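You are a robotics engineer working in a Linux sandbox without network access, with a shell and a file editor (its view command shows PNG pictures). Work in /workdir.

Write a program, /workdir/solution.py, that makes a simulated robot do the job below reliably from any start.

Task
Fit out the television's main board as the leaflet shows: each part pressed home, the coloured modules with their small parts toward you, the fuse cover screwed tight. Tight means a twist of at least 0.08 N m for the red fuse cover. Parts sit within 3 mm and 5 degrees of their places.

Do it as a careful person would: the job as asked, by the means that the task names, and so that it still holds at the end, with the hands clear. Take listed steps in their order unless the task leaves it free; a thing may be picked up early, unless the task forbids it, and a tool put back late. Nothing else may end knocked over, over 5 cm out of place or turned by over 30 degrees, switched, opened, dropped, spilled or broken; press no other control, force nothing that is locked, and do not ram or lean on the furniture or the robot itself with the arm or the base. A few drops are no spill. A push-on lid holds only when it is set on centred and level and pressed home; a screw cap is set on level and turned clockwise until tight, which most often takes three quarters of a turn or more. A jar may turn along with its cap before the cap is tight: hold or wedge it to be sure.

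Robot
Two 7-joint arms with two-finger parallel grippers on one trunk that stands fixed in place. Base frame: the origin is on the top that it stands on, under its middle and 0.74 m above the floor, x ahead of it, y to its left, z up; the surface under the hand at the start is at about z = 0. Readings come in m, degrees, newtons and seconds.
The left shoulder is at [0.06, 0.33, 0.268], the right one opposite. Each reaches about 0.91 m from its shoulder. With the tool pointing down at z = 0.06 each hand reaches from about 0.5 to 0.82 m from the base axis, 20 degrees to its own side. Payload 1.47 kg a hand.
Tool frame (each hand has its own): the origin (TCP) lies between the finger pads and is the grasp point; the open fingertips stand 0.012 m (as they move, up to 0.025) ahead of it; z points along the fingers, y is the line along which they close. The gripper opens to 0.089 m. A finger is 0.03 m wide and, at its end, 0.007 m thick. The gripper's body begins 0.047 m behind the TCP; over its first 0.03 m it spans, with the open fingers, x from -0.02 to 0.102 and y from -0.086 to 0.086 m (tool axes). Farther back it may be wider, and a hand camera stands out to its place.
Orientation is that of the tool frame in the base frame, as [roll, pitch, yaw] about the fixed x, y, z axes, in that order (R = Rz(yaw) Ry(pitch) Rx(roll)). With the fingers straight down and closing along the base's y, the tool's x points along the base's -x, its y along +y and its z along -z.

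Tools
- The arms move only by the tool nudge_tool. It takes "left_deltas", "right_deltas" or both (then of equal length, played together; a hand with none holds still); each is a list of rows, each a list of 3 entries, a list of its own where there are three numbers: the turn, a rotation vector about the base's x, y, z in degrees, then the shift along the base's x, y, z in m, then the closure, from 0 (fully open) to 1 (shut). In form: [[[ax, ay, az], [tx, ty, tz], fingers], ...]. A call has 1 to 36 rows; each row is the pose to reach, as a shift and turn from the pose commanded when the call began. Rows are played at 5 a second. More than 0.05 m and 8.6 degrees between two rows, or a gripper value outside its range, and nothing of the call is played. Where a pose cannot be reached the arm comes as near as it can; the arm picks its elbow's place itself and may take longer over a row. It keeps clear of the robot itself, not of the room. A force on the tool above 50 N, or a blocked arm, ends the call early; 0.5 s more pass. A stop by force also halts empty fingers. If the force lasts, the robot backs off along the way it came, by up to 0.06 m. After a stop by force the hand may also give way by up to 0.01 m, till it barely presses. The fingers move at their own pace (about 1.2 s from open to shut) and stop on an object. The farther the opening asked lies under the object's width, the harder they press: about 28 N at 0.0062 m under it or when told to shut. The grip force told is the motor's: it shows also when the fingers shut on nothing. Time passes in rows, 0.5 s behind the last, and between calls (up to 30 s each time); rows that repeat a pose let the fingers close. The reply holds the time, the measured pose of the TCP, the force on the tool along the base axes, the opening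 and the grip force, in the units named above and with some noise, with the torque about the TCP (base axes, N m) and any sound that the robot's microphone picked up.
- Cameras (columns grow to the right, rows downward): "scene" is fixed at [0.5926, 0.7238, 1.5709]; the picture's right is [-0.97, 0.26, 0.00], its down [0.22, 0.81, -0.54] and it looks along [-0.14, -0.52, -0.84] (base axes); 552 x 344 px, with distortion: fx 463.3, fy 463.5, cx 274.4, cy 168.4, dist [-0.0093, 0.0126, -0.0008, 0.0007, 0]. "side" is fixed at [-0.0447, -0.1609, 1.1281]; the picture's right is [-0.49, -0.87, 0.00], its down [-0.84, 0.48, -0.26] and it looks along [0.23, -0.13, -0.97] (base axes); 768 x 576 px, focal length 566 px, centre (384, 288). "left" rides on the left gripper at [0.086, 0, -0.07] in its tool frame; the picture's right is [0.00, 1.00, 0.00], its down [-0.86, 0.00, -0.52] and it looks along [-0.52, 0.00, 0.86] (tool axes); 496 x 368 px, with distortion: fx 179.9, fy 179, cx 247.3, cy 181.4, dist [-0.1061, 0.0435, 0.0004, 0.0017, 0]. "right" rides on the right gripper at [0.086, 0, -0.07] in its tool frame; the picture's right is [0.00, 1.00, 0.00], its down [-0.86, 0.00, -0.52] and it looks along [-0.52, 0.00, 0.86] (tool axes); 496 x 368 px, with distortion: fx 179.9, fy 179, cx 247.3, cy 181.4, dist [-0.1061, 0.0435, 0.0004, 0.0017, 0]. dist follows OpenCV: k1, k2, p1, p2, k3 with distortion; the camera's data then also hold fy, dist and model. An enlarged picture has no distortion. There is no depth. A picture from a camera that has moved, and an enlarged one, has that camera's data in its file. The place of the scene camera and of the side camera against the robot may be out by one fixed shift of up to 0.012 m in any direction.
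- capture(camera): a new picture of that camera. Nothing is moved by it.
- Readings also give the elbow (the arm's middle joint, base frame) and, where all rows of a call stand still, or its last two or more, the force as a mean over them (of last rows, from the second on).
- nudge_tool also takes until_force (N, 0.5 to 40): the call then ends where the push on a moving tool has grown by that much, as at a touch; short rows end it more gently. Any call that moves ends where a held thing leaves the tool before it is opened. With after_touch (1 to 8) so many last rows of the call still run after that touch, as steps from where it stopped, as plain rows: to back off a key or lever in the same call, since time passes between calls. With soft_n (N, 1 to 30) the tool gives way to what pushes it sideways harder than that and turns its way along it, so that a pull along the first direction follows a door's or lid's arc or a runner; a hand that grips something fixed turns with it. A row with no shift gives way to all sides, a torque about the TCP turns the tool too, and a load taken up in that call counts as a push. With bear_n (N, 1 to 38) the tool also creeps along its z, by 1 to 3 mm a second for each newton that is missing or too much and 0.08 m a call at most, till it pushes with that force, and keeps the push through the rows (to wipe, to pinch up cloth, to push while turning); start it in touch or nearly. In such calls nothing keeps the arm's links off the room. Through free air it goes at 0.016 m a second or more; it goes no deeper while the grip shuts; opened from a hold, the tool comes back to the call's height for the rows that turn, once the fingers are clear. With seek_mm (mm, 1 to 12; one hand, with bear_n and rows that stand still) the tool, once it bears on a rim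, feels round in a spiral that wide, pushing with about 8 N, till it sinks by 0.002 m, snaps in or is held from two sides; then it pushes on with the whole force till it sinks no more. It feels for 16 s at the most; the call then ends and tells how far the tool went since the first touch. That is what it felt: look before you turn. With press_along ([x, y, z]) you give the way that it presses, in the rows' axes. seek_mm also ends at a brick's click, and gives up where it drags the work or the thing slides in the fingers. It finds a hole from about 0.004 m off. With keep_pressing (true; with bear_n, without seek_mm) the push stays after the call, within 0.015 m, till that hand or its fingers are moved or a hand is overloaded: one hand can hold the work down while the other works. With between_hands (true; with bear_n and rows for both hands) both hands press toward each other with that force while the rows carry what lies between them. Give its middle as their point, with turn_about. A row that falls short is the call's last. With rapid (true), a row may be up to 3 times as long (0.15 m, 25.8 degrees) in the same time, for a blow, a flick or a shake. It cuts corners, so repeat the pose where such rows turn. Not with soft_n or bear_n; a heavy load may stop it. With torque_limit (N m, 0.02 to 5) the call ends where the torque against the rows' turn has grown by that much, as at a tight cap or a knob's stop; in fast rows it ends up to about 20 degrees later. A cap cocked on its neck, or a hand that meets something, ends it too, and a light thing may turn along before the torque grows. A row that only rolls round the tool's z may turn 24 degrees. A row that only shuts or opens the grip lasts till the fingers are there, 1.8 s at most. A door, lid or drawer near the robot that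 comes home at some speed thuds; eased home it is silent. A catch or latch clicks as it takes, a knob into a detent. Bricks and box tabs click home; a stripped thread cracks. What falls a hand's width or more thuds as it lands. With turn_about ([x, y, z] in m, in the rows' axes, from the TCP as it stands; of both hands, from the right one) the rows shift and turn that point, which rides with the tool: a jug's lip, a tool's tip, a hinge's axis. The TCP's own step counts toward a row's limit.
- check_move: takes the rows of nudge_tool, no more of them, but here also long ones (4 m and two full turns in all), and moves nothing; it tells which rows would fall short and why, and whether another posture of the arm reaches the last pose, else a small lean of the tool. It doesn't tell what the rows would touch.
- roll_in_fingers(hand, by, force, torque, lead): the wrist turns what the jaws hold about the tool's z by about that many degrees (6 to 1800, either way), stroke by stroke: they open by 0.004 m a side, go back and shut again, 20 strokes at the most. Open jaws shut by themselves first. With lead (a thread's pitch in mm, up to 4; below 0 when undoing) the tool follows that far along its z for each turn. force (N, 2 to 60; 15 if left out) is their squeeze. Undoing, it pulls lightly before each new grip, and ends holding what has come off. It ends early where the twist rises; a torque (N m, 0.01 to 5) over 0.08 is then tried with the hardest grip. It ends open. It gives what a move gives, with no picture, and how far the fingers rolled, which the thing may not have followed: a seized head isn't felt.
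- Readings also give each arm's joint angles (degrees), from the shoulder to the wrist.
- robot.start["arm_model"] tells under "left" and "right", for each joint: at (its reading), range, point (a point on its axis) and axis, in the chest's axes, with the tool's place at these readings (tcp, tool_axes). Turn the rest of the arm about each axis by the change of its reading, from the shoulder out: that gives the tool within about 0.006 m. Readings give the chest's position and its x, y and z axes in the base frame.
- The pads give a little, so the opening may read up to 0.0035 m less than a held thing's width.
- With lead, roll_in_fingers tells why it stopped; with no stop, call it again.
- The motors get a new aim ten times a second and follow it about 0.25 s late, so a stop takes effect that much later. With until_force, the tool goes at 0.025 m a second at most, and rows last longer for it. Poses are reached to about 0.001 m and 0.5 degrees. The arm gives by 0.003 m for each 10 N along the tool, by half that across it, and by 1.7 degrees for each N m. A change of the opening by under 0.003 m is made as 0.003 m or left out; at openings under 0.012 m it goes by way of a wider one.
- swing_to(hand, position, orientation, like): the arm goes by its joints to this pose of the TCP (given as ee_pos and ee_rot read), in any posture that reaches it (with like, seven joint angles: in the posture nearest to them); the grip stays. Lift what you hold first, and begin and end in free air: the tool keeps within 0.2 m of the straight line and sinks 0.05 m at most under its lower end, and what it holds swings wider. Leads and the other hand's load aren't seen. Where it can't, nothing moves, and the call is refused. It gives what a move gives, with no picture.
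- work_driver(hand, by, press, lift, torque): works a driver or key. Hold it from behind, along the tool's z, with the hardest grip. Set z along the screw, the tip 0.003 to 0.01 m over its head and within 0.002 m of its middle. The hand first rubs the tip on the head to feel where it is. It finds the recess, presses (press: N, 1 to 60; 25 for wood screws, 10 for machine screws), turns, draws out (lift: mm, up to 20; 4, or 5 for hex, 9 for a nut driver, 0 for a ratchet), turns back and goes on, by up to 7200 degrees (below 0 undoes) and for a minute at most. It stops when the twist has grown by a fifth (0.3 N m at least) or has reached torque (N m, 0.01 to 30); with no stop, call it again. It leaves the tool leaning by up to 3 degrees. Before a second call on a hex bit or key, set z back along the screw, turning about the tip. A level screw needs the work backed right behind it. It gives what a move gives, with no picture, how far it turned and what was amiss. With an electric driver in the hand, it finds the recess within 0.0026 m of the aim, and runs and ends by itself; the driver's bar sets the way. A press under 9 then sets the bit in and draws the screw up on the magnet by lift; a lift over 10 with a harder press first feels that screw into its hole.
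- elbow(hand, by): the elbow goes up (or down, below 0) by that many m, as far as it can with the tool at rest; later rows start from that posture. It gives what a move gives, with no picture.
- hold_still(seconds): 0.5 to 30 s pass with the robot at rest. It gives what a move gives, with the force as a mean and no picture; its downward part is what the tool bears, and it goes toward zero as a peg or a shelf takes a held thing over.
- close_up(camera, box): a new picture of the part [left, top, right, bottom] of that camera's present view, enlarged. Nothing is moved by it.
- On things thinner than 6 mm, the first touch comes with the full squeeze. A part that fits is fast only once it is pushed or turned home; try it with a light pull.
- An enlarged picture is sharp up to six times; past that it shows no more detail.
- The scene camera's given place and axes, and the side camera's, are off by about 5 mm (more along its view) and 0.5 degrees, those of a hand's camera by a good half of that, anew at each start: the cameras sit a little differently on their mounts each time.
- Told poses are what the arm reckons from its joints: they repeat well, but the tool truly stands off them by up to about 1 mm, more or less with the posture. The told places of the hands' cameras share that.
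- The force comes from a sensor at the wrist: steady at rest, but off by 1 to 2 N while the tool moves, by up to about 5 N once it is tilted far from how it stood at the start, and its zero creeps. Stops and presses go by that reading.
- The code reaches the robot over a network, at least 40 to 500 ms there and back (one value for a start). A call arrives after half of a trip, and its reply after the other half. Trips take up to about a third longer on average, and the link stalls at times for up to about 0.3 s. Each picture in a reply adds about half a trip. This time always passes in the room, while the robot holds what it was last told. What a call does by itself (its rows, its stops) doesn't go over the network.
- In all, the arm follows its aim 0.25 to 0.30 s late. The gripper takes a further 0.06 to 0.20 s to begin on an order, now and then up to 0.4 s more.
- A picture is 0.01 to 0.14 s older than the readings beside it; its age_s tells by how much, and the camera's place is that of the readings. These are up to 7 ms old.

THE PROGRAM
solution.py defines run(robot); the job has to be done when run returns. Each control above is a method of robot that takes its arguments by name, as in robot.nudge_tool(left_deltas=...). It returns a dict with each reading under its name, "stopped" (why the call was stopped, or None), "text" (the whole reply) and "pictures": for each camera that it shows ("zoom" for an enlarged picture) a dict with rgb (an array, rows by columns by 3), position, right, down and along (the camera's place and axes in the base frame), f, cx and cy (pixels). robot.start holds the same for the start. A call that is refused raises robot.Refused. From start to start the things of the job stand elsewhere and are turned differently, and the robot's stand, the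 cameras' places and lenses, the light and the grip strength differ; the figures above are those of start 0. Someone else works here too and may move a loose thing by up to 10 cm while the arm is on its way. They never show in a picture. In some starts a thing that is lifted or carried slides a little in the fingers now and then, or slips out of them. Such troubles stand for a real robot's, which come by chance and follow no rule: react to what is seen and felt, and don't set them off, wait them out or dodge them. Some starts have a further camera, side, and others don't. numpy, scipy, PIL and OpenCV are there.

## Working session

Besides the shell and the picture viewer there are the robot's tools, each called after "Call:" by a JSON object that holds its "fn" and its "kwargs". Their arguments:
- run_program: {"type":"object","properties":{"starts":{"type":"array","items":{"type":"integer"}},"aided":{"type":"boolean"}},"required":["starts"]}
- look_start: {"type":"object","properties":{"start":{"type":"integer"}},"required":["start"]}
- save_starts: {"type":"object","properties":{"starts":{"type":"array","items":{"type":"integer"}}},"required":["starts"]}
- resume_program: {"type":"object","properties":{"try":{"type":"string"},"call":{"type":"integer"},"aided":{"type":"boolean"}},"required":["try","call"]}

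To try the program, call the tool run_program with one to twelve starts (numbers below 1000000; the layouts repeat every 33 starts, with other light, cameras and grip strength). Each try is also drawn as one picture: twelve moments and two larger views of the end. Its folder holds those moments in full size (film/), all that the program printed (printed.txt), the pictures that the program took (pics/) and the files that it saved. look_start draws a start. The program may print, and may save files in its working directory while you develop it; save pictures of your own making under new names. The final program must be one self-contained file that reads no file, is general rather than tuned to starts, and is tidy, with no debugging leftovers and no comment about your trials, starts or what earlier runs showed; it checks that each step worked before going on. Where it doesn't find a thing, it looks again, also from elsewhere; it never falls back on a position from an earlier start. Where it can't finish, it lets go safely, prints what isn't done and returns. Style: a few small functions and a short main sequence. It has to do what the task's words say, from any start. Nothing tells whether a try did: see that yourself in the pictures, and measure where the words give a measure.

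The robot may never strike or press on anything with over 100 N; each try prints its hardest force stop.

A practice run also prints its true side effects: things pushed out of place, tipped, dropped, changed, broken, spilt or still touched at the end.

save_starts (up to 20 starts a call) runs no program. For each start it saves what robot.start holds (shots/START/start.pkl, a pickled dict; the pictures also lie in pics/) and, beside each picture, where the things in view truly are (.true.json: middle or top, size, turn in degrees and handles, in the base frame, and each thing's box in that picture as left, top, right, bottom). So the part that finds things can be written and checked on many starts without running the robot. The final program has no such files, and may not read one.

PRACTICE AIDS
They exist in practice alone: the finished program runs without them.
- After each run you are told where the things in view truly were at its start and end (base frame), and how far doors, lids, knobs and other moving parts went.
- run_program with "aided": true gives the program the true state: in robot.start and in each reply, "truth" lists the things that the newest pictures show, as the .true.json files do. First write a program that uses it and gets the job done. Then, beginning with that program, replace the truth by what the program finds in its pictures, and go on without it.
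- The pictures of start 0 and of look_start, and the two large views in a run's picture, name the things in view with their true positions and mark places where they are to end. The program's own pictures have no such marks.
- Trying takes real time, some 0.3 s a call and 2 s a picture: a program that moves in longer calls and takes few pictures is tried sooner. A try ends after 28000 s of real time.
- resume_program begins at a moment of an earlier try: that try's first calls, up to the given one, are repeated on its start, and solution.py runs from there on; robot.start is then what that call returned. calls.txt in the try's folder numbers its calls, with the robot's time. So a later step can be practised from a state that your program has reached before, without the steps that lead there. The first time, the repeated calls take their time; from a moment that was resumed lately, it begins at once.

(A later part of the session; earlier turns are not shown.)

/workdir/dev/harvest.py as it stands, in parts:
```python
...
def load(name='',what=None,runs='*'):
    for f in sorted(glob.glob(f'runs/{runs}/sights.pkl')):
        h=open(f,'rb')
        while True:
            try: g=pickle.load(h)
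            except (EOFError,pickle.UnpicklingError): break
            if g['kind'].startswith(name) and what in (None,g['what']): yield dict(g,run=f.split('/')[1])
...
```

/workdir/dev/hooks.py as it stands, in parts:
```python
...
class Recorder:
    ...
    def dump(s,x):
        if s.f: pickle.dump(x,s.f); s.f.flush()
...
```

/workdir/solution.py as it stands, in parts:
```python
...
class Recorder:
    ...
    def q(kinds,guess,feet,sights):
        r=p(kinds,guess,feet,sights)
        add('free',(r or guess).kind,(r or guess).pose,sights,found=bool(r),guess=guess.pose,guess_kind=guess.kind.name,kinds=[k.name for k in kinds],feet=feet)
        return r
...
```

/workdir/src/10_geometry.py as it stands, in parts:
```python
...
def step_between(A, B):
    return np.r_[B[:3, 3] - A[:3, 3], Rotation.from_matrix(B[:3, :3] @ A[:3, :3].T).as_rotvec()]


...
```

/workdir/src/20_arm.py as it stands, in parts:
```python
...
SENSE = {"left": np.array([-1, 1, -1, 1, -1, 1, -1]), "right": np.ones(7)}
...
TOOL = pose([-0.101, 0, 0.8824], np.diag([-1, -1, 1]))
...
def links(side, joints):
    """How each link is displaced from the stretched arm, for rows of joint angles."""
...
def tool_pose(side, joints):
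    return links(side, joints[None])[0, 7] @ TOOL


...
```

```bash
cd /workdir; export OMP_NUM_THREADS=1 OPENBLAS_NUM_THREADS=1; cat > dev/t35.py <<'E'
"""Calls of a run, with joints and tool: run lo hi"""
from core import *
import pickle
def stream(run):
    f=open(f'/workdir/runs/{run}/rec.pkl','rb')
    while True:
        try: yield pickle.load(f)
        except EOFError: return
if __name__=='__main__':
    np.set_printoptions(precision=0)
    run,lo,hi,side=sys.argv[1],int(sys.argv[2]),int(sys.argv[3]),sys.argv[4]
    for k,(nm,kw,r) in enumerate(stream(run)):
        if k>hi: break
        if k>=lo and nm!='close_up':
            if isinstance(r,str): print(k,nm,'REFUSED',np.array(kw.get('like',[]))*SENSE[kw['hand']]); continue
            rows=kw.get(side+'_deltas')
            print(k,nm[:5],'q',np.array(r[side+'_joint angles'])*SENSE[side],'tcp',(np.array(r[side+'_ee_pos'])*1e3).round(1).tolist(),'rot',np.array(r[side+'_ee_rot']),'F',np.array(r[side+'_contact_force']),'op %.1f'%(r[side+'_opening']*1e3),('goal %s'%(np.array(kw['like'])*SENSE[kw['hand']]) if 'like' in kw else '%d rows %s'%(len(rows),(np.array(rows[-1][1])*1e3).round(1).tolist()) if rows else ''),(r.get('stopped') or '')[:40])
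E
python3 dev/t35.py 023_start339 1495 1510 right; grep locate runs/023_start339/log.txt; python3 dev/t35.py 023_start331 645 656 left;  awk '$1>=640 && $1<=660' runs/023_start331/log.txt | cut -c1-250; awk '$1>=618 && $1<=640' runs/023_start360/log.txt | cut -c1-250
```

```text
1495 swing q [ -0. -20.   0.  68.   0. 122.  -0.] tcp [330.0, -329.7, 617.9] rot [-180.  -10.    0.] F [-1.  1.  0.] op 88.8 goal [-28.   7. -11.  78.   7.  92.  34.] 
1496 swing q [ -1. -20.   0.  68.   0. 122.  -0.] tcp [329.7, -330.2, 617.9] rot [-180.  -10.    0.] F [-1.  1.  1.] op 88.8 goal [  0. -20.   0.  68.   0. 122.   0.] 
1497 swing q [ 29. -22.  -4. 153.  -5.  79.  -4.] tcp [240.5, -261.5, 143.2] rot [-180.   30.   32.] F [-1.  1.  0.] op 88.8 goal [ 30. -22.  -4. 153.  -5.  79.  -4.] 
1498 nudge q [ 29. -22.  -4. 153.  -5.  79.  -4.] tcp [240.5, -261.4, 143.0] rot [-180.   30.   32.] F [-1.  1.  0.] op 88.8 1 rows [0.0, 0.0, 0.0] 
1500 nudge q [ 29. -22.  -4. 153.  -5.  79.  -4.] tcp [240.5, -261.3, 143.0] rot [-180.   30.   32.] F [-1.  1.  0.] op 35.9 1 rows [0.0, 0.0, 0.0] 
1501 nudge q [ 28.  -9.  -4. 158.  -5.  61.  -4.] tcp [240.4, -261.0, 59.5] rot [-180.   30.   32.] F [-1.  0.  0.] op 35.9 5 rows [-0.2, 0.2, -83.4] 
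1503 nudge q [ 29.  -6.  -4. 160.  -5.  56.  -2.] tcp [238.8, -259.6, 41.5] rot [179.  29.  31.] F [-1.  1.  0.] op 35.9 2 rows [-1.2, 1.0, -18.3] 
1504 nudge q [ 29.  -6.  -4. 160.  -5.  56.  -2.] tcp [238.8, -259.6, 41.5] rot [179.  29.  31.] F [-1.  1.  0.] op 22.1 1 rows [0.0, 0.0, 0.0] 
1505 nudge q [ 28. -24.  -2. 154.  -4.  79.  -3.] tcp [238.1, -259.5, 144.0] rot [179.  29.  31.] F [-1.  1.  0.] op 22.1 6 rows [-0.7, 1.1, 102.3] 
1506 swing q [ 25. -35. -13. 159.  -4.  70.  18.] tcp [266.7, -276.9, 149.1] rot [180.  16.  -1.] F [-1.  1.  0.] op 22.1 goal [ 24.  23. -22. 114. -18.  98. 156.] stopped (right hand): the arm was blocke
1507 swing q [ 22. -34. -10. 159.  -2.  70.  16.] tcp [267.6, -274.5, 148.0] rot [180.  15.  -1.] F [-1.  0.  0.] op 22.1 goal [ 18. -16. -18. 147.  69.  46. -58.] stopped (right hand): the arm was blocke
1508 swing q [ 19. -43. -12. 164.  -6.  64.  36.] tcp [283.8, -292.0, 153.3] rot [180.   6. -22.] F [-1.  1.  0.] op 22.1 goal [ 19.  26. -17. 109. -19. 101. 156.] stopped (right hand): the arm was blocke
1509 swing q [ 16. -44. -10. 164.  -7.  62.  41.] tcp [292.2, -301.6, 156.8] rot [179.   3. -28.] F [-1.  1.  0.] op 22.1 goal [ 22.  26.  -7. 108. -36.  94. 148.] stopped (right hand): the arm was blocke
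1510 swing q [ 18.  20.  -7. 105.   8.  84.   8.] tcp [466.4, -220.0, 143.3] rot [180.  30.  -0.] F [-1.  1.  0.] op 22.1 goal [ 18.  20.  -7. 105.   8.  85.   8.] 
   5     8 locate_bench [267.3  57.6   0. ] leaflet [186.7  52.1  -0. ]
645 nudge q [ -27.   22.  -29.  115.   14.   46. -154.] tcp [365.0, -97.1, 94.5] rot [180.   1.  90.] F [-2.  2. 18.] op 11.8 3 rows [-0.5, 0.8, -2.0] 
646 nudge q [ -27.   22.  -29.  115.   15.   45. -154.] tcp [364.6, -97.0, 94.4] rot [180.   1.  90.] F [-1.  3. 20.] op 11.8 3 rows [-0.6, 0.8, -2.0] 
647 nudge q [ -27.   22.  -29.  115.   14.   45. -154.] tcp [364.8, -96.9, 94.4] rot [180.   1.  90.] F [-2.  3. 23.] op 11.8 3 rows [-0.2, 0.9, -2.0] 
648 nudge q [ -27.   22.  -29.  116.   15.   45. -154.] tcp [364.4, -96.1, 93.0] rot [180.   1.  90.] F [-2.  4. 25.] op 11.8 3 rows [-0.7, 1.0, -2.0] 
649 nudge q [ -27.   22.  -29.  116.   15.   44. -154.] tcp [364.3, -96.0, 93.0] rot [179.   1.  90.] F [-1.  2. 26.] op 11.8 3 rows [-0.3, 0.6, -2.0] 
650 nudge q [ -27.   22.  -29.  116.   15.   44. -154.] tcp [364.3, -96.0, 92.9] rot [180.   1.  90.] F [-2.  4. 30.] op 11.8 3 rows [-0.1, 0.2, -2.0] 
651 nudge q [ -27.   22.  -29.  116.   14.   44. -154.] tcp [364.5, -95.9, 92.9] rot [180.   1.  90.] F [-3.  6. 34.] op 11.8 3 rows [-0.4, 0.7, -2.0] 
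652 nudge q [ -27.   22.  -29.  116.   15.   44. -155.] tcp [364.2, -95.9, 89.5] rot [179.   1.  90.] F [ 2. -2. -0.] op 11.8 3 rows [-0.7, 1.0, -2.0] stopped in row 3 (left hand): the force 
653 nudge q [ -27.   22.  -29.  116.   15.   44. -154.] tcp [364.3, -95.8, 89.5] rot [179.   1.  90.] F [ 2. -2.  0.] op 11.8 3 rows [0.0, 0.0, 0.0] 
654 nudge q [ -27.   22.  -29.  116.   15.   44. -154.] tcp [364.2, -95.8, 89.4] rot [179.   1.  90.] F [ 1. -1.  0.] op 25.5 1 rows [0.0, 0.0, 0.0] 
655 nudge q [ -26.   17.  -30.  114.   11.   50. -152.] tcp [363.2, -95.9, 136.5] rot [179.   1.  90.] F [ 1. -1.  0.] op 25.5 3 rows [-0.7, 0.0, 46.3] 
 652  1185    . nudge_tool stopped in row 3 (left hand): the force on the tool passed its limit at 50  []
 652  1185 press   SNAP 8.1:4 7.5:6 7.0:8 6.3:10 6.3:14 6.3:18 6.2:20 6.2:22 4.8:25 4.8:26 4.7:30 4.7:34 1.3:-0 xy [-0.8  1. ] left [ 1.7 -1.8 -0.3]
 656  1189 looks_seated   False sup 0.70 misfit [0.4 2.1 1.3] T[white  [ 0.4 -1.7 -1. ] -90.0 2 [0.029, 0.079]]
 656  1189 insert RESULT white module True
 656  1189 ==== STEP 7 green module
 619  1258 line_up   sup 0.57 socket [ 0.4 -0.2  0.7]
 622  1263 touch_down   by [ 0.7  0.2 -5.9] force [ 2.3  0.6 -0.4] over floor 8.9
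 630  1276    . nudge_tool stopped in row 3 (left hand): the force on the tool passed its limit at 50  []
 630  1276 press   SNAP 5.9:5 5.9:9 5.9:14 5.8:18 4.7:20 4.6:23 4.5:27 1.8:0 xy [-0.1  0.9] left [ 0.7 -0.6  0.1]
 634  1281 looks_seated   True sup 0.54 misfit [1.  1.6 1. ] T[green  [ 0.3 -1.  -0.5] -90.0 2 [0.029, 0.079]]
 634  1281 insert RESULT green module True
 634  1281 ==== STEP 8 shield can
 640  1292 inspect shield ca [511 233  27] ->  [511.5 233.1  27. ] z[  0   0 100] y[-43 -90   0] T[copper [0.5 0.1 0. ] -116.0 0 [0.0, 0.055]] (shi:0.75)
 640  1292 first_move left stopovers 0 cost 0.9 lean 0/0 w 25.4 open 39/39 tool [-0. -0. 56.] to [365.2 105.   29. ]
```

```bash
cd /workdir; export OMP_NUM_THREADS=1 OPENBLAS_NUM_THREADS=1; cat > dev/t36.py <<'E'
"""All swings: start, goal, end, duration -> /tmp/swings.pkl"""
from t35 import *
out=[]
for d in sorted(glob.glob('runs/0*/rec.pkl')):
    run=d.split('/')[1]; last=None
    try:
      for k,(nm,kw,r) in enumerate(stream(run)):
        if nm=='swing_to':
            s=kw['hand']; q=lambda r,s=s:np.array(r[s+'_joint angles'])*SENSE[s]; o='left' if s=='right' else 'right'
            out.append(dict(run=run,k=k,side=s,a=q(last),goal=np.array(kw['like'])*SENSE[s],b=None if isinstance(r,str) else q(r),dt=None if isinstance(r,str) else r['t']-last['t'],stopped=r if isinstance(r,str) else r.get('stopped'),other=q(last,o),text=None if isinstance(r,str) else r['text'][:400],prev=pn))
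        if not isinstance(r,str) and 'left_joint angles' in r: last=r
        pn=nm
    except Exception as e: print(run,e)
pickle.dump(out,open('/tmp/swings.pkl','wb')); print(len(out))
np.set_printoptions(precision=0)
for s in out:
    if s['b'] is not None and s['stopped']:
        d=s['goal']-s['a']; f=(s['b']-s['a'])@d/(d@d); print(s['run'],s['k'],'f %.2f'%f,'d',d,'off',s['b']-s['a']-f*d,'dt %.1f'%s['dt'],s['stopped'][20:70])
E
python3 dev/t36.py; python3 - <<'E'
import pickle
S=pickle.load(open('/tmp/swings.pkl','rb'))
print([s['text'] for s in S if s['run']=='023_start339' and s['k'] in(1506,1510)])
E
```

```text
9143
016_start17 105 f 1.00 d [  -3.   -0.    5.   19.   45.  -29. -148.] off [-2.  1.  2.  0. -1. -1.  0.] dt 4.6 : the held thing left the tool; the commanded pose
017_start4 620 f 0.52 d [ -6.  -6.  -0.  -2.   5.   6. 214.] off [-0. -1. -0. -0.  1.  1. -0.] dt 3.4 : the held thing left the tool; the commanded pose
017_start5 235 f 0.66 d [ 24.   1.  -3.   5. -35.  20. 133.] off [  2. -22.  -5.  32.  -4. -40.   3.] dt 2.8 : the held thing left the tool; the commanded pose
017_start5 784 f 0.99 d [  5. -14.   2.  -2.  19.   1. 112.] off [ 1.  1. -2. -1.  0.  1. -0.] dt 3.2  the held thing left the tool; the commanded pose 
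017_start5 916 f 0.78 d [-44.  -1. -46.  16.  10. -25. -82.] off [ 3. -7. -0.  8. 23. -6.  5.] dt 2.1  the arm was blocked; the commanded pose is now th
023_start330 999 f 0.64 d [-23.   0. -11.  -4.   3.  -9. 121.] off [-13.  -5.  14.   8.  -3.  -5.  -1.] dt 2.4 : the held thing left the tool; the commanded pose
023_start339 1506 f 0.09 d [ -4.  47. -19. -39. -14.  20. 159.] off [ -3. -15.  -9.   9.   1. -10.   7.] dt 1.7 : the arm was blocked (forearm on something outsid
023_start339 1507 f 0.03 d [ -7.  19.  -5. -12.  73. -24. -76.] off [-3. -0.  4.  1.  0. -0.  0.] dt 2.9 : the arm was blocked (forearm on something outsid
023_start339 1508 f 0.07 d [ -2.  61.  -8. -50. -17.  31. 140.] off [ -2. -12.  -2.   8.  -3.  -8.  10.] dt 2.6 : the arm was blocked; the commanded pose is now t
023_start339 1509 f 0.02 d [  2.  69.   5. -55. -30.  30. 112.] off [-3. -3.  2.  2. -0. -2.  3.] dt 3.3 : the arm was blocked (forearm on something outsid
['t: 2435.6\nleft_ee_pos: [0.3306, 0.3286, 0.6177]\nleft_ee_rot: [180.0, -9.9, -0.1]\nleft_contact_force: [-0.2, 0.8, -0.4]\nleft_torque: [-0.1, -0.04, -0.01]\nleft_opening: 0.0888\nleft_gripper_force: 0.1\nleft_joint angles: [0.0, -19.8, 0.2, 67.9, 0.1, 122.0, 0.1]\nleft_elbow: [0.0101, 0.3301, 0.5619]\nright_ee_pos: [0.2667, -0.2769, 0.1491]\nright_ee_rot: [179.5, 15.5, -1.1]\nright_contact_force: [-1.2, 0.6', 't: 2448.3\nleft_ee_pos: [0.3306, 0.3287, 0.6177]\nleft_ee_rot: [180.0, -9.9, -0.1]\nleft_contact_force: [-0.4, 0.7, -0.6]\nleft_torque: [-0.09, -0.08, 0.0]\nleft_opening: 0.0888\nleft_gripper_force: 0.1\nleft_joint angles: [0.0, -19.8, 0.2, 67.9, 0.1, 122.0, 0.1]\nleft_elbow: [0.0099, 0.3299, 0.5608]\nright_ee_pos: [0.4664, -0.22, 0.1433]\nright_ee_rot: [179.9, 29.6, -0.1]\nright_contact_force: [-0.9, 0.8, 0']
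```

```bash
cd /workdir; export OMP_NUM_THREADS=1 OPENBLAS_NUM_THREADS=1; cat > dev/t37.py <<'E'
from core import *
S=pickle.load(open('/tmp/swings.pkl','rb')); np.set_printoptions(precision=0)
for s in S:
    if s['b'] is not None and s['stopped']:
        A,B,G=(tool_pose(s['side'],s[k]) for k in('a','b','goal')); d=step_between(A,G); e=step_between(A,B); f=e[:3]@d[:3]/(d[:3]@d[:3]); fr=e[3:]@d[3:]/(d[3:]@d[3:])
        line=np.linspace(s['a'],s['goal'],41); path=(links(s['side'],line)[:,7]@TOOL)[:,:3,3]; ch=np.linspace(path[0],path[-1],41)
        print(s['run'],s['k'],'a',s['a'],'goal',s['goal'],'b',s['b'],'\n    cart f %.2f off'%f,(e[:3]-f*d[:3])*1e3,'len %.0f'%(np.linalg.norm(d[:3])*1e3),'rot f %.2f off'%fr,np.degrees(e[3:]-fr*d[3:]),'of %.0f'%np.degrees(np.linalg.norm(d[3:])),'| joint line: dev %.0f sink %.0f'%(np.linalg.norm(path-ch,axis=1).max()*1e3,(min(path[0,2],path[-1,2])-path[:,2].min())*1e3),'nearest tool on joint line %.0f'%(np.linalg.norm(path-B[:3,3],axis=1).min()*1e3))
# durations
R=[s for s in S if s['b'] is not None and not s['stopped'] and s['prev']=='swing_to' and s['run']>='015']
D=np.array([np.abs(s['goal']-s['a']) for s in R]); T=np.array([s['dt'] for s in R]); M=D.max(1)
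for lo in range(0,260,20):
    k=(M>=lo)&(M<lo+20)
    if k.sum(): print(lo,k.sum(),np.percentile(T[k],[0,10,50,90,100]).round(1).tolist())
E
python3 dev/t37.py
```

```text
016_start17 105 a [ 46.  28.  20.  92.  -1. 106.  12.] goal [  43.   28.   25.  112.   44.   77. -136.] b [  41.   28.   27.  112.   43.   76. -135.] 
    cart f 1.00 off [ 0.  0. -0.] len 191 rot f 1.00 off [ 0.  0. -0.] of 147 | joint line: dev 21 sink 0 nearest tool on joint line 0
017_start4 620 a [ -90.  -56.   78.  135.   57.   74. -114.] goal [-96. -62.  78. 134.  62.  80. 100.] b [-93. -61.  78. 134.  60.  78.  -2.] 
    cart f 0.47 off [-0. -0. -0.] len 20 rot f -0.82 off [ 0. -1.  0.] of 140 | joint line: dev 0 sink 0 nearest tool on joint line 0
017_start5 235 a [  1.  34. -10.  83.  -1.  78. -27.] goal [ 25.  34. -12.  88. -36.  98. 105.] b [ 19.  12. -17. 118. -28.  51.  64.] 
    cart f 0.58 off [-10.   5. -19.] len 90 rot f 0.58 off [15. -7. -8.] of 118 | joint line: dev 21 sink 2 nearest tool on joint line 4
017_start5 784 a [-46.  23. -31. 106.  12.  56. -73.] goal [-41.   9. -29. 104.  31.  57.  39.] b [-40.   9. -30. 103.  31.  58.  37.] 
    cart f 0.98 off [ 0.  0. -0.] len 193 rot f 0.99 off [-0.  1. -0.] of 116 | joint line: dev 8 sink 0 nearest tool on joint line 2
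017_start5 916 a [-40. -24.  -0. 138. -12. 102. -70.] goal [ -85.  -24.  -46.  153.   -2.   77. -152.] b [ -72.  -32.  -36.  158.   19.   77. -129.] 
    cart f 0.37 off [ 22. -35. -35.] len 233 rot f 1.13 off [  1.   2. -10.] of 66 | joint line: dev 32 sink 0 nearest tool on joint line 43
023_start330 999 a [ 42. -50. -66. 147. -31. 111. -85.] goal [ 19. -50. -77. 143. -28. 102.  36.] b [ 15. -55. -59. 152. -32. 101.  -9.] 
    cart f 0.56 off [ 0.  1. -1.] len 56 rot f 0.63 off [ -4. -23.  -8.] of 143 | joint line: dev 3 sink 0 nearest tool on joint line 1
023_start339 1506 a [ 28. -24.  -2. 154.  -4.  79.  -3.] goal [ 24.  23. -22. 114. -18.  98. 156.] b [ 25. -35. -13. 159.  -4.  70.  18.] 
    cart f 0.16 off [7. 7. 4.] len 199 rot f -0.14 off [ 19.  -4. -14.] of 179 | joint line: dev 19 sink 0 nearest tool on joint line 1
023_start339 1507 a [ 25. -35. -13. 159.  -4.  70.  18.] goal [ 18. -16. -18. 147.  69.  46. -58.] b [ 22. -34. -10. 159.  -2.  70.  16.] 
    cart f 0.00 off [-0.  2. -1.] len 237 rot f 0.01 off [-0. -0.  0.] of 63 | joint line: dev 55 sink 0 nearest tool on joint line 3
023_start339 1508 a [ 22. -34. -10. 159.  -2.  70.  16.] goal [ 19.  26. -17. 109. -19. 101. 156.] b [ 19. -43. -12. 164.  -6.  64.  36.] 
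    cart f 0.13 off [0. 0. 6.] len 182 rot f 0.12 off [10. -6. -6.] of 156 | joint line: dev 13 sink 0 nearest tool on joint line 2
023_start339 1509 a [ 19. -43. -12. 164.  -6.  64.  36.] goal [ 22.  26.  -7. 108. -36.  94. 148.] b [ 16. -44. -10. 164.  -7.  62.  41.] 
    cart f 0.06 off [-2. -4.  4.] len 198 rot f 0.06 off [ 2. -2. -1.] of 113 | joint line: dev 28 sink 0 nearest tool on joint line 2
0 221 [0.8, 1.0, 1.2, 1.8, 16.7]
20 1094 [1.1, 1.4, 1.7, 2.4, 14.0]
40 910 [1.4, 1.7, 2.0, 2.7, 6.1]
60 749 [1.9, 2.1, 2.3, 2.8, 17.5]
80 263 [2.1, 2.4, 2.7, 3.3, 6.8]
100 127 [2.7, 2.8, 3.0, 3.6, 6.5]
120 130 [3.1, 3.2, 3.5, 4.0, 7.0]
140 300 [3.5, 3.7, 3.9, 4.5, 7.9]
160 20 [4.0, 4.0, 4.3, 5.1, 7.6]
180 15 [4.6, 4.6, 4.7, 6.7, 8.1]
200 7 [4.7, 4.9, 5.2, 8.6, 8.6]
220 7 [5.2, 5.2, 5.3, 9.1, 9.3]
240 1 [5.5, 5.5, 5.5, 5.5, 5.5]
```

```bash
cd /workdir && wc -l src/* && cat src/00_head* src/10_geometry* src/15_models* src/16_palette*
```

```text
   14 src/00_head.py
  161 src/10_geometry.py
  118 src/15_models.py
   20 src/16_palette.py
  121 src/20_arm.py
  126 src/25_clearance.py
  177 src/30_vision.py
  176 src/35_search.py
  111 src/40_motion.py
  126 src/50_cell.py
  138 src/55_survey.py
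  192 src/60_plan.py
  101 src/70_handle.py
  131 src/75_fasten.py
   81 src/80_job.py
   13 src/90_main.py
 1806 total
"""Fit out the television's main board in the leaflet's order."""
import itertools
import math
from collections import Counter
from contextlib import suppress
from dataclasses import dataclass
from functools import cache, cached_property

import cv2
import numpy as np
from scipy.optimize import least_squares
from scipy.sparse.csgraph import dijkstra
from scipy.spatial.distance import cdist
from scipy.spatial.transform import Rotation
# ---------------------------------------------------------------- poses and solids

MM = 0.001
X, Y, Z = np.eye(3)


def unit(v):
    return v / np.maximum(np.linalg.norm(v, axis=-1, keepdims=True), 1e-12)


def pose(at=(0, 0, 0), axes=np.eye(3)):
    out = np.eye(4)
    out[:3, :3], out[:3, 3] = axes, at
    return out


def turn(axis, degrees):
    return pose(axes=Rotation.from_rotvec(np.radians(degrees) * np.asarray(axis)).as_matrix())


def inverse(T):
    return pose(-T[:3, :3].T @ T[:3, 3], T[:3, :3].T)


def apply(T, points):
    return np.asarray(points) @ T[:3, :3].T + T[:3, 3]


def displaced(T, step):
    """T shifted by step[:3] and turned about its own origin by the rotation vector step[3:], in outer axes."""
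    return pose(T[:3, 3] + step[:3], Rotation.from_rotvec(step[3:]).as_matrix() @ T[:3, :3])


def step_between(A, B):
    return np.r_[B[:3, 3] - A[:3, 3], Rotation.from_matrix(B[:3, :3] @ A[:3, :3].T).as_rotvec()]


def spread(shift_mm, degrees, axes=np.eye(3), pivot=np.zeros(3)):
    """How far a pose may be out: a column for each of three shifts along the axes and three turns about them."""
    ways = np.block([[axes, np.cross(pivot, axes.T).T], [0 * axes, axes]])
    return ways * (np.r_[np.ones(3) * shift_mm * MM, np.radians(np.ones(3) * degrees)] + 1e-6)


def angle(a, b):
    """Degrees between unit vectors."""
    return np.degrees(np.arccos(np.clip((a * b).sum(-1), -1, 1)))


def lattice(xs, ys, zs=(0.0,)):
    return np.array(list(itertools.product(xs, ys, zs)))


def around(centre, radius):
    """Points all round the centre."""
    return centre + radius * unit(lattice(*[(-1, 0, 1)] * 3))


class Solid:
    """A convex body between two polygons (mm), with its faces for ray casting and its edges for matching."""

    def __init__(self, colour, low, high, bevel=0.0, smooth=False):
        self.colour, self.bevel, self.smooth = colour, bevel * MM, smooth
        low, high = np.array(low, float) * MM, np.array(high, float) * MM
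        self.corners = np.vstack([low, high])
        self.middle = (self.corners.min(0) + self.corners.max(0)) / 2
        self.half = np.ptp(self.corners, axis=0) / 2
        n = len(low)
        sides = unit(np.cross(np.roll(low, -1, 0) - low, high - low))
        lid = unit(np.cross(low[1] - low[0], low[2] - low[1]))
        self.normals = np.vstack([sides, -lid, lid])
        self.offsets = (self.normals * np.vstack([low, low[0], high[0]])).sum(1)
        rows = []
        for i in range(n):
            j = (i + 1) % n
            for a, b, face, soft in ((low[i], low[j], -lid, 0), (high[i], high[j], lid, 0),
                                     (low[i], high[i], sides[i - 1], smooth)):
                count = int(np.clip(np.round(np.linalg.norm(b - a) / (2 * MM)), smooth, 30))
                rows += [np.r_[a + (b - a) * (k + 0.5) / count, unit(b - a), sides[i], face, soft]
                         for k in range(count)]
        self.edges = np.reshape(rows, (-1, 13))

    def shifted(self, by):
        return Solid(self.colour, *np.split(self.corners / MM + by, 2), self.bevel / MM, self.smooth)

    def depth(self, eye, rays):
        """Where each ray enters, in units of its length; inf for a miss."""
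        slope = rays @ self.normals.T
        reach = (self.offsets - self.normals @ eye) / np.where(np.abs(slope) < 1e-12, 1e-12, slope)
        enter = np.where(slope <= -1e-12, reach, -np.inf).max(1)
        leave = np.where(slope > -1e-12, reach, np.inf).min(1)
        return np.where((enter <= leave) & (enter > 0), enter, np.inf)

    def outline(self, eye):
        """Points and directions of the edges that face the eye, and which of them are contours."""
        point, along, one, other, soft = np.split(self.edges, [3, 6, 9, 12], axis=1)
        faces = [((eye - point) * normal).sum(1) > 0 for normal in (one, other)]
        contour = faces[0] != faces[1]
        keep = contour | (faces[0] & (soft[:, 0] == 0))
        outward = unit(np.cross(along, eye - point))
        outward *= np.sign((outward * (one + other)).sum(1, keepdims=True))
        outward = np.where(contour[:, None], outward, unit(one + other))
        core = (one + other) / (1 + (one * other).sum(1, keepdims=True))
        return point[keep], (self.bevel * (outward - core))[keep], along[keep], contour[keep]


def span(extent):
    return (-extent / 2, extent / 2) if np.isscalar(extent) else extent


def block(colour, x, y, z, at=(0, 0), bevel=0.0):
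    """A box; each extent is a range, or a size about the middle."""
    (x0, x1), (y0, y1) = np.add(span(x), at[0]), np.add(span(y), at[1])
    low, high = ([(x0, y0, h), (x1, y0, h), (x1, y1, h), (x0, y1, h)] for h in span(z))
    return Solid(colour, low, high, bevel)


def drum(colour, diameter, z, at=(0, 0), bevel=0.0, top=None):
    """An upright cylinder, or a cone that narrows to the diameter top."""
    angles = np.arange(24) * np.pi / 12
    circle = np.c_[np.cos(angles), np.sin(angles)] * 1.004 / 2
    low, high = (np.c_[circle * d + at, np.full(24, h)] for d, h in zip((diameter, top or diameter), z))
    return Solid(colour, low, high, bevel, smooth=True)


def paint(solid):
    """A patch of colour that has no edges to match."""
    solid.edges = np.empty((0, 13))
    return solid


def cast(bodies, eye, rays):
    """Depth and colour of the first solid on each ray; bodies are (solids, pose) pairs."""
    depth, colour = np.full(len(rays), np.inf), np.full(len(rays), -1)
    lengths = np.linalg.norm(rays, axis=1)
    for solids, T in bodies:
        start, ways = apply(inverse(T), eye), rays @ T[:3, :3]
        for solid in solids:
            to = solid.middle - start
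            near = np.flatnonzero(to @ to - (ways @ to / lengths) ** 2 <= solid.half @ solid.half)
            found = solid.depth(start, ways[near])
            first = found < depth[near]
            depth[near[first]], colour[near[first]] = found[first], solid.colour
    return depth, colour


class Skin:
    """Points spread evenly over what shows of some solids from six sides; each stands for the same area."""

    def __init__(self, solids, count=400):
        corners = np.vstack([solid.corners for solid in solids])
        low, size = corners.min(0), np.ptp(corners, axis=0)
        self.area, rows = 2 * size @ np.roll(size, 1) / count, []
        for normal in (X, Y, Z, -X, -Y, -Z):
            counts = np.where(normal, 1, np.ceil(size / np.sqrt(self.area))).astype(int)
            eye = low + size / 2 + 50 * normal
            rays = low + size * (np.array(list(np.ndindex(*counts))) + 0.5) / counts - eye
            depth, colour = cast([(solids, np.eye(4))], eye, rays)
            hit = np.isfinite(depth)
            rows.append(np.c_[eye + rays[hit] * depth[hit, None], np.tile(normal, (hit.sum(), 1)), colour[hit]])
        self.points, self.normals, colours = np.split(np.vstack(rows), [3, 6], axis=1)
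        self.colours = colours[:, 0].astype(int)
# ---------------------------------------------------------------- the parts and the bench, in mm
# A part's frame lies in the middle of its foot: x across its thickness, y along its width, z up.

WOOD, SLATE, CIRCUIT, PAPER, BLACK, METAL, WHITE, RED, ORANGE, COPPER, YELLOW, GREEN, BLUE, UNKNOWN = range(14)


@dataclass(eq=False)
class Kind:
    name: str
    solids: list
    socket: list
    marks: tuple = ()           # details that tell its ends apart
    seat: float = 29.0          # height of its foot once home
    mouth: float = 37.0         # height of its foot where it first meets the board's fittings
    entry: float = 7.0          # how near it is to its seat once it is surely inside its socket
    lean: float = 16.0          # degrees that the tool may lean as it puts the part in
    ways: int = 2               # how many ways round it may go in
    push: float = 38.0          # newtons that it is pressed with at most
    snaps: bool = True          # whether it is heard to go home

    def __post_init__(self):
        corners = np.vstack([solid.corners for solid in self.solids])
        self.middle = Z * corners[:, 2].max() / 2
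        self.half = np.abs(corners - self.middle).max(0)
        self.corners, self.radius = corners, np.linalg.norm(corners - self.middle, axis=1).max()
        self.hull = block(UNKNOWN, *(2 * self.half[:2] / MM + 2), (0, 2 * self.half[2] / MM + 1))
        self.skin = Skin(self.solids)
        self.round = self.ways > 2
        self.bulk = np.prod(2 * self.half / MM) ** (2 / 3)      # about the area of one side, in square mm
        self.spins = np.array([turn(Z, 360 * way / self.ways) for way in range(self.ways)])


@dataclass(eq=False)
class Part:
    kind: Kind
    pose: np.ndarray
    home: bool = False

    @property
    def middle(self):
        return apply(self.pose, self.kind.middle)

    def overlaps(self, other):
        return (np.abs(apply(inverse(other.pose), self.middle) - other.kind.middle) < other.kind.half + 2 * MM).all()


def collar(colour, x, y, wall=2.4, top=37):
    """A socket's frame; the hollow is drawn as a thin lid."""
    return [block(colour, x, y, (29, top)), block(UNKNOWN, x - 2 * wall, y - 2 * wall, (top, top + 0.02))]


def ring(colour, outer, inner, top):
    return [drum(colour, outer, (29, top)), drum(UNKNOWN, inner, (top, top + 0.02))]


def module(name, colour):
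    small_parts = paint(block(UNKNOWN, (-0.9, -0.8), 42, (9, 37)))
    return Kind(f"{name} module", [block(colour, 12, 46, (38, 49), bevel=1.2), block(colour, 1.6, 44, (8, 38)),
                                   block(colour, 5, 38, (0, 8), bevel=0.8), small_parts],
                collar(colour, 11.6, 44, wall=2.7), ways=1)


MODULES = {name: module(name, colour) for name, colour in
           dict(blue=BLUE, yellow=YELLOW, red=RED, white=WHITE, green=GREEN).items()}
FLYBACK = Kind("flyback transformer",
               [drum(BLACK, 32, (7, 47.8)), drum(BLACK, 32, (47.8, 51), top=26), drum(RED, 12, (51, 58)),
                drum(RED, 12, (58, 60), top=8), block(YELLOW, 17, 23, (0, 7), bevel=0.8),
                *(block(BLACK, 10.5, 10, (10, 45.7), at=(0, y), bevel=1.2) for y in (-18, 18))],
               collar(BLACK, 23.6, 29.6))
SINK = Kind("heat sink", [block(METAL, 9, 18, (0, 34)), paint(block(METAL, 3, 31, (0, 34))),
                          *(block(METAL, 18, 1.2, (0, 34), at=(0, y)) for y in (-15.4, -12.2, -9, 9, 12.2, 15.4))],
            [block(METAL, 4.3, 10.2, (29, 48.8))], marks=(block(UNKNOWN, 6.4, 12.4, (-0.05, 0)),), mouth=49)
CAN = Kind("shield can", [block(COPPER, 25.4, 55.4, (0, 55), bevel=0.3)], collar(METAL, 30.4, 60.6, wall=1.9, top=34.2),
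           marks=tuple(drum(BLACK, 3.6, (55, 55.05), at=(0, y)) for y in (-13.8, 0, 13.8)),
           mouth=79, entry=2.5, push=20, snaps=False)
CAPACITOR = Kind("capacitor", [drum(BLUE, 24.5, (0, 41.8), bevel=1), drum(METAL, 19, (41.8, 42))],
                 ring(METAL, 32, 25.8, 39), mouth=39, ways=12)
TUNER = Kind("tuner", [block(METAL, 18, 54, (6.5, 46.6), bevel=0.5), block(YELLOW, 7.3, 44.5, (0, 6.5), bevel=0.8)],
             collar(BLACK, 13.6, 51.7))
RELAY = Kind("relay", [block(ORANGE, 17.6, 21.6, (11.5, 35), bevel=1.2), block(BLACK, 18, 22, (7, 11.5), bevel=0.5),
                       block(YELLOW, 11.5, 14.5, (0, 7), bevel=0.8)], collar(BLACK, 17.7, 21.4))
FUSE = Kind("fuse", [drum(WHITE, 6, (6, 26)), *(drum(METAL, 6.3, z, bevel=0.5) for z in ((0, 6), (26, 32)))],
            ring(BLACK, 13.9, 6.7, 48), seat=30, mouth=48, entry=2.5, lean=46, ways=12, push=12, snaps=False)
COVER = Kind("fuse cover", [drum(RED, 23.2, (0, 27.5))], [], marks=(drum(UNKNOWN, 15, (-0.05, 0)),),
             seat=41.5, mouth=62, entry=10, lean=1, ways=12, push=3, snaps=False)
POWER = Kind("power transformer",
             [block(BLACK, 16.3, 44, (7, 45)), block(YELLOW, 35.5, 28.8, (14.4, 37.3), bevel=3),
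              block(YELLOW, 20.5, 26.5, (0, 7), bevel=0.8),
              *(block(BLACK, 35.6, 31.5, z) for z in ((7, 8.6), (12.7, 14.4), (37.3, 39.1)))], collar(BLACK, 27.7, 33.7))

# The leaflet's steps, with each socket's place from the middle of the board.
STEPS = [(MODULES["blue"], (72.6, -8.9)), (MODULES["yellow"], (72.6, 58.3)), (MODULES["red"], (72.6, 125.4)),
         (FLYBACK, (72.6, -128.1)), (SINK, (72.6, -70.0)), (SINK, (5.5, -22.0)),
         (MODULES["white"], (5.5, 45.2)), (MODULES["green"], (5.5, 122.2)), (CAN, (5.5, 45.2)), (CAN, (5.5, 122.2)),
         (CAPACITOR, (5.5, -78.1)), (CAPACITOR, (5.5, -130.2)), (TUNER, (-65.6, 120.1)),
         (RELAY, (-65.6, 54.9)), (RELAY, (-65.6, 7.9)), (FUSE, (-65.6, -45.2)), (COVER, (-65.6, -45.2)),
         (POWER, (-65.6, -118.3))]
KINDS = Counter(kind for kind, _ in STEPS)

FRAME = [block(CIRCUIT, 211, 331, (27, 29)),
         *(block(BLUE, 221, 16.5, (0, 32), at=(0, y), bevel=0.8) for y in (-173.7, 173.7)),
         *(block(BLUE, 221, 16, (0, 27), at=(0, y)) for y in (-158, 158)),
         *(drum(METAL, 16, (32, 36.5), at=(x, y), bevel=0.6) for x in (-98.3, 98.3) for y in (-169.3, 169.3))]
SOCKETS = [solid.shifted((*at, 0)) for kind, at in STEPS for solid in kind.socket]
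BOARD = FRAME + SOCKETS
TRAYS = [block(SLATE, (-99.5, 75.3), (237, 418), (0, 6)), block(SLATE, (-99.5, 36), (-416, -238), (0, 6))]
NESTS = [*(block(SLATE, 13, 47, (6, 13.5), at) for at in ((-13, 282), (47, 282), (-13, 368), (47, 368), (-73, 368))),
         *(block(SLATE, 22, 26, (6, 13.5), at=(-72.5, y)) for y in (-268, -325)),
         block(SLATE, 16, 55, (6, 13.5), at=(-73, 282)), block(SLATE, 28, 33, (6, 13.5), at=(-2, -277)),
         block(SLATE, 32, 37, (6, 13.5), at=(-2, -366.5)), drum(SLATE, 16, (6, 18.5), at=(-73, -385))]
RACKS = [(list(MODULES.values()), [(-13, 282, 7), (47, 282, 7), (-13, 368, 7), (47, 368, 7), (-73, 368, 7)]),
         ([FUSE], [(-73, -385, 6)])]
TABLE = [block(WOOD, (-415, 435), (-575, 1500), (-40, 0))]
SURROUNDS = [block(UNKNOWN, (430, 600), (-700, 1500), (0, 1500)), block(UNKNOWN, (-900, 600), (-700, -570), (0, 1500)),
             block(UNKNOWN, (-130, 170), (505, 1200), (0, 25)), block(UNKNOWN, (140, 435), (650, 1300), (0, 300))]
# The leaflet on its stand, in a frame that leans back as it does.
LEAFLET = [Solid(PAPER, *([(0, y, 0), (168, y, 91), (0, y, 302)] for y in (210, -210)))]
LEAFLET_LEAN = turn(Y, 28.5)
# How each colour looks beside the bench's wood: shades of a mean tone (see View.tones) and its three spreads.
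PALETTE = {
    WOOD: [(-0.18, 0.02, 0.02, 0.21, 0.03, 0.03), (0.07, 0.00, 0.01, 0.18, 0.03, 0.03)],
    SLATE: [(-0.44, -0.15, -0.27, 0.23, 0.03, 0.03)],
    CIRCUIT: [(-0.18, 0.14, 0.23, 0.20, 0.03, 0.05), (-0.11, 0.09, 0.11, 0.22, 0.03, 0.05),
              (0.14, 0.02, -0.04, 0.19, 0.03, 0.05), (0.48, -0.08, -0.18, 0.20, 0.04, 0.04)],
    PAPER: [(-0.46, 0.10, 0.05, 0.21, 0.04, 0.06), (-0.03, -0.02, -0.06, 0.22, 0.03, 0.05),
            (0.33, -0.12, -0.20, 0.29, 0.03, 0.03)],
    BLACK: [(-1.17, 0.00, -0.08, 0.31, 0.06, 0.09), (-0.70, -0.12, -0.24, 0.34, 0.03, 0.04)],
    METAL: [(0.09, -0.12, -0.18, 0.23, 0.03, 0.04), (0.49, -0.15, -0.23, 0.24, 0.03, 0.04)],
    WHITE: [(-0.34, -0.11, -0.17, 0.31, 0.03, 0.04), (0.69, -0.15, -0.23, 0.15, 0.03, 0.03)],
    RED: [(-0.86, 0.78, -0.04, 0.25, 0.15, 0.08), (-0.20, 0.72, -0.19, 0.24, 0.15, 0.04)],
    ORANGE: [(-0.33, 0.42, 0.48, 0.29, 0.03, 0.08), (-0.11, 0.33, 0.24, 0.27, 0.04, 0.08),
             (0.30, 0.08, -0.06, 0.20, 0.08, 0.10)],
    COPPER: [(-0.62, 0.27, 0.47, 0.16, 0.03, 0.08), (-0.04, 0.13, 0.24, 0.25, 0.04, 0.04),
             (0.56, -0.04, 0.09, 0.16, 0.07, 0.06)],
    YELLOW: [(-0.52, 0.10, 0.70, 0.25, 0.05, 0.27), (0.18, 0.02, 0.52, 0.20, 0.03, 0.12)],
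    GREEN: [(-0.10, -0.64, 0.14, 0.34, 0.14, 0.09)],
    BLUE: [(-0.33, -0.36, -0.66, 0.23, 0.03, 0.03), (-0.14, -0.29, -0.58, 0.28, 0.03, 0.04)],
}
```

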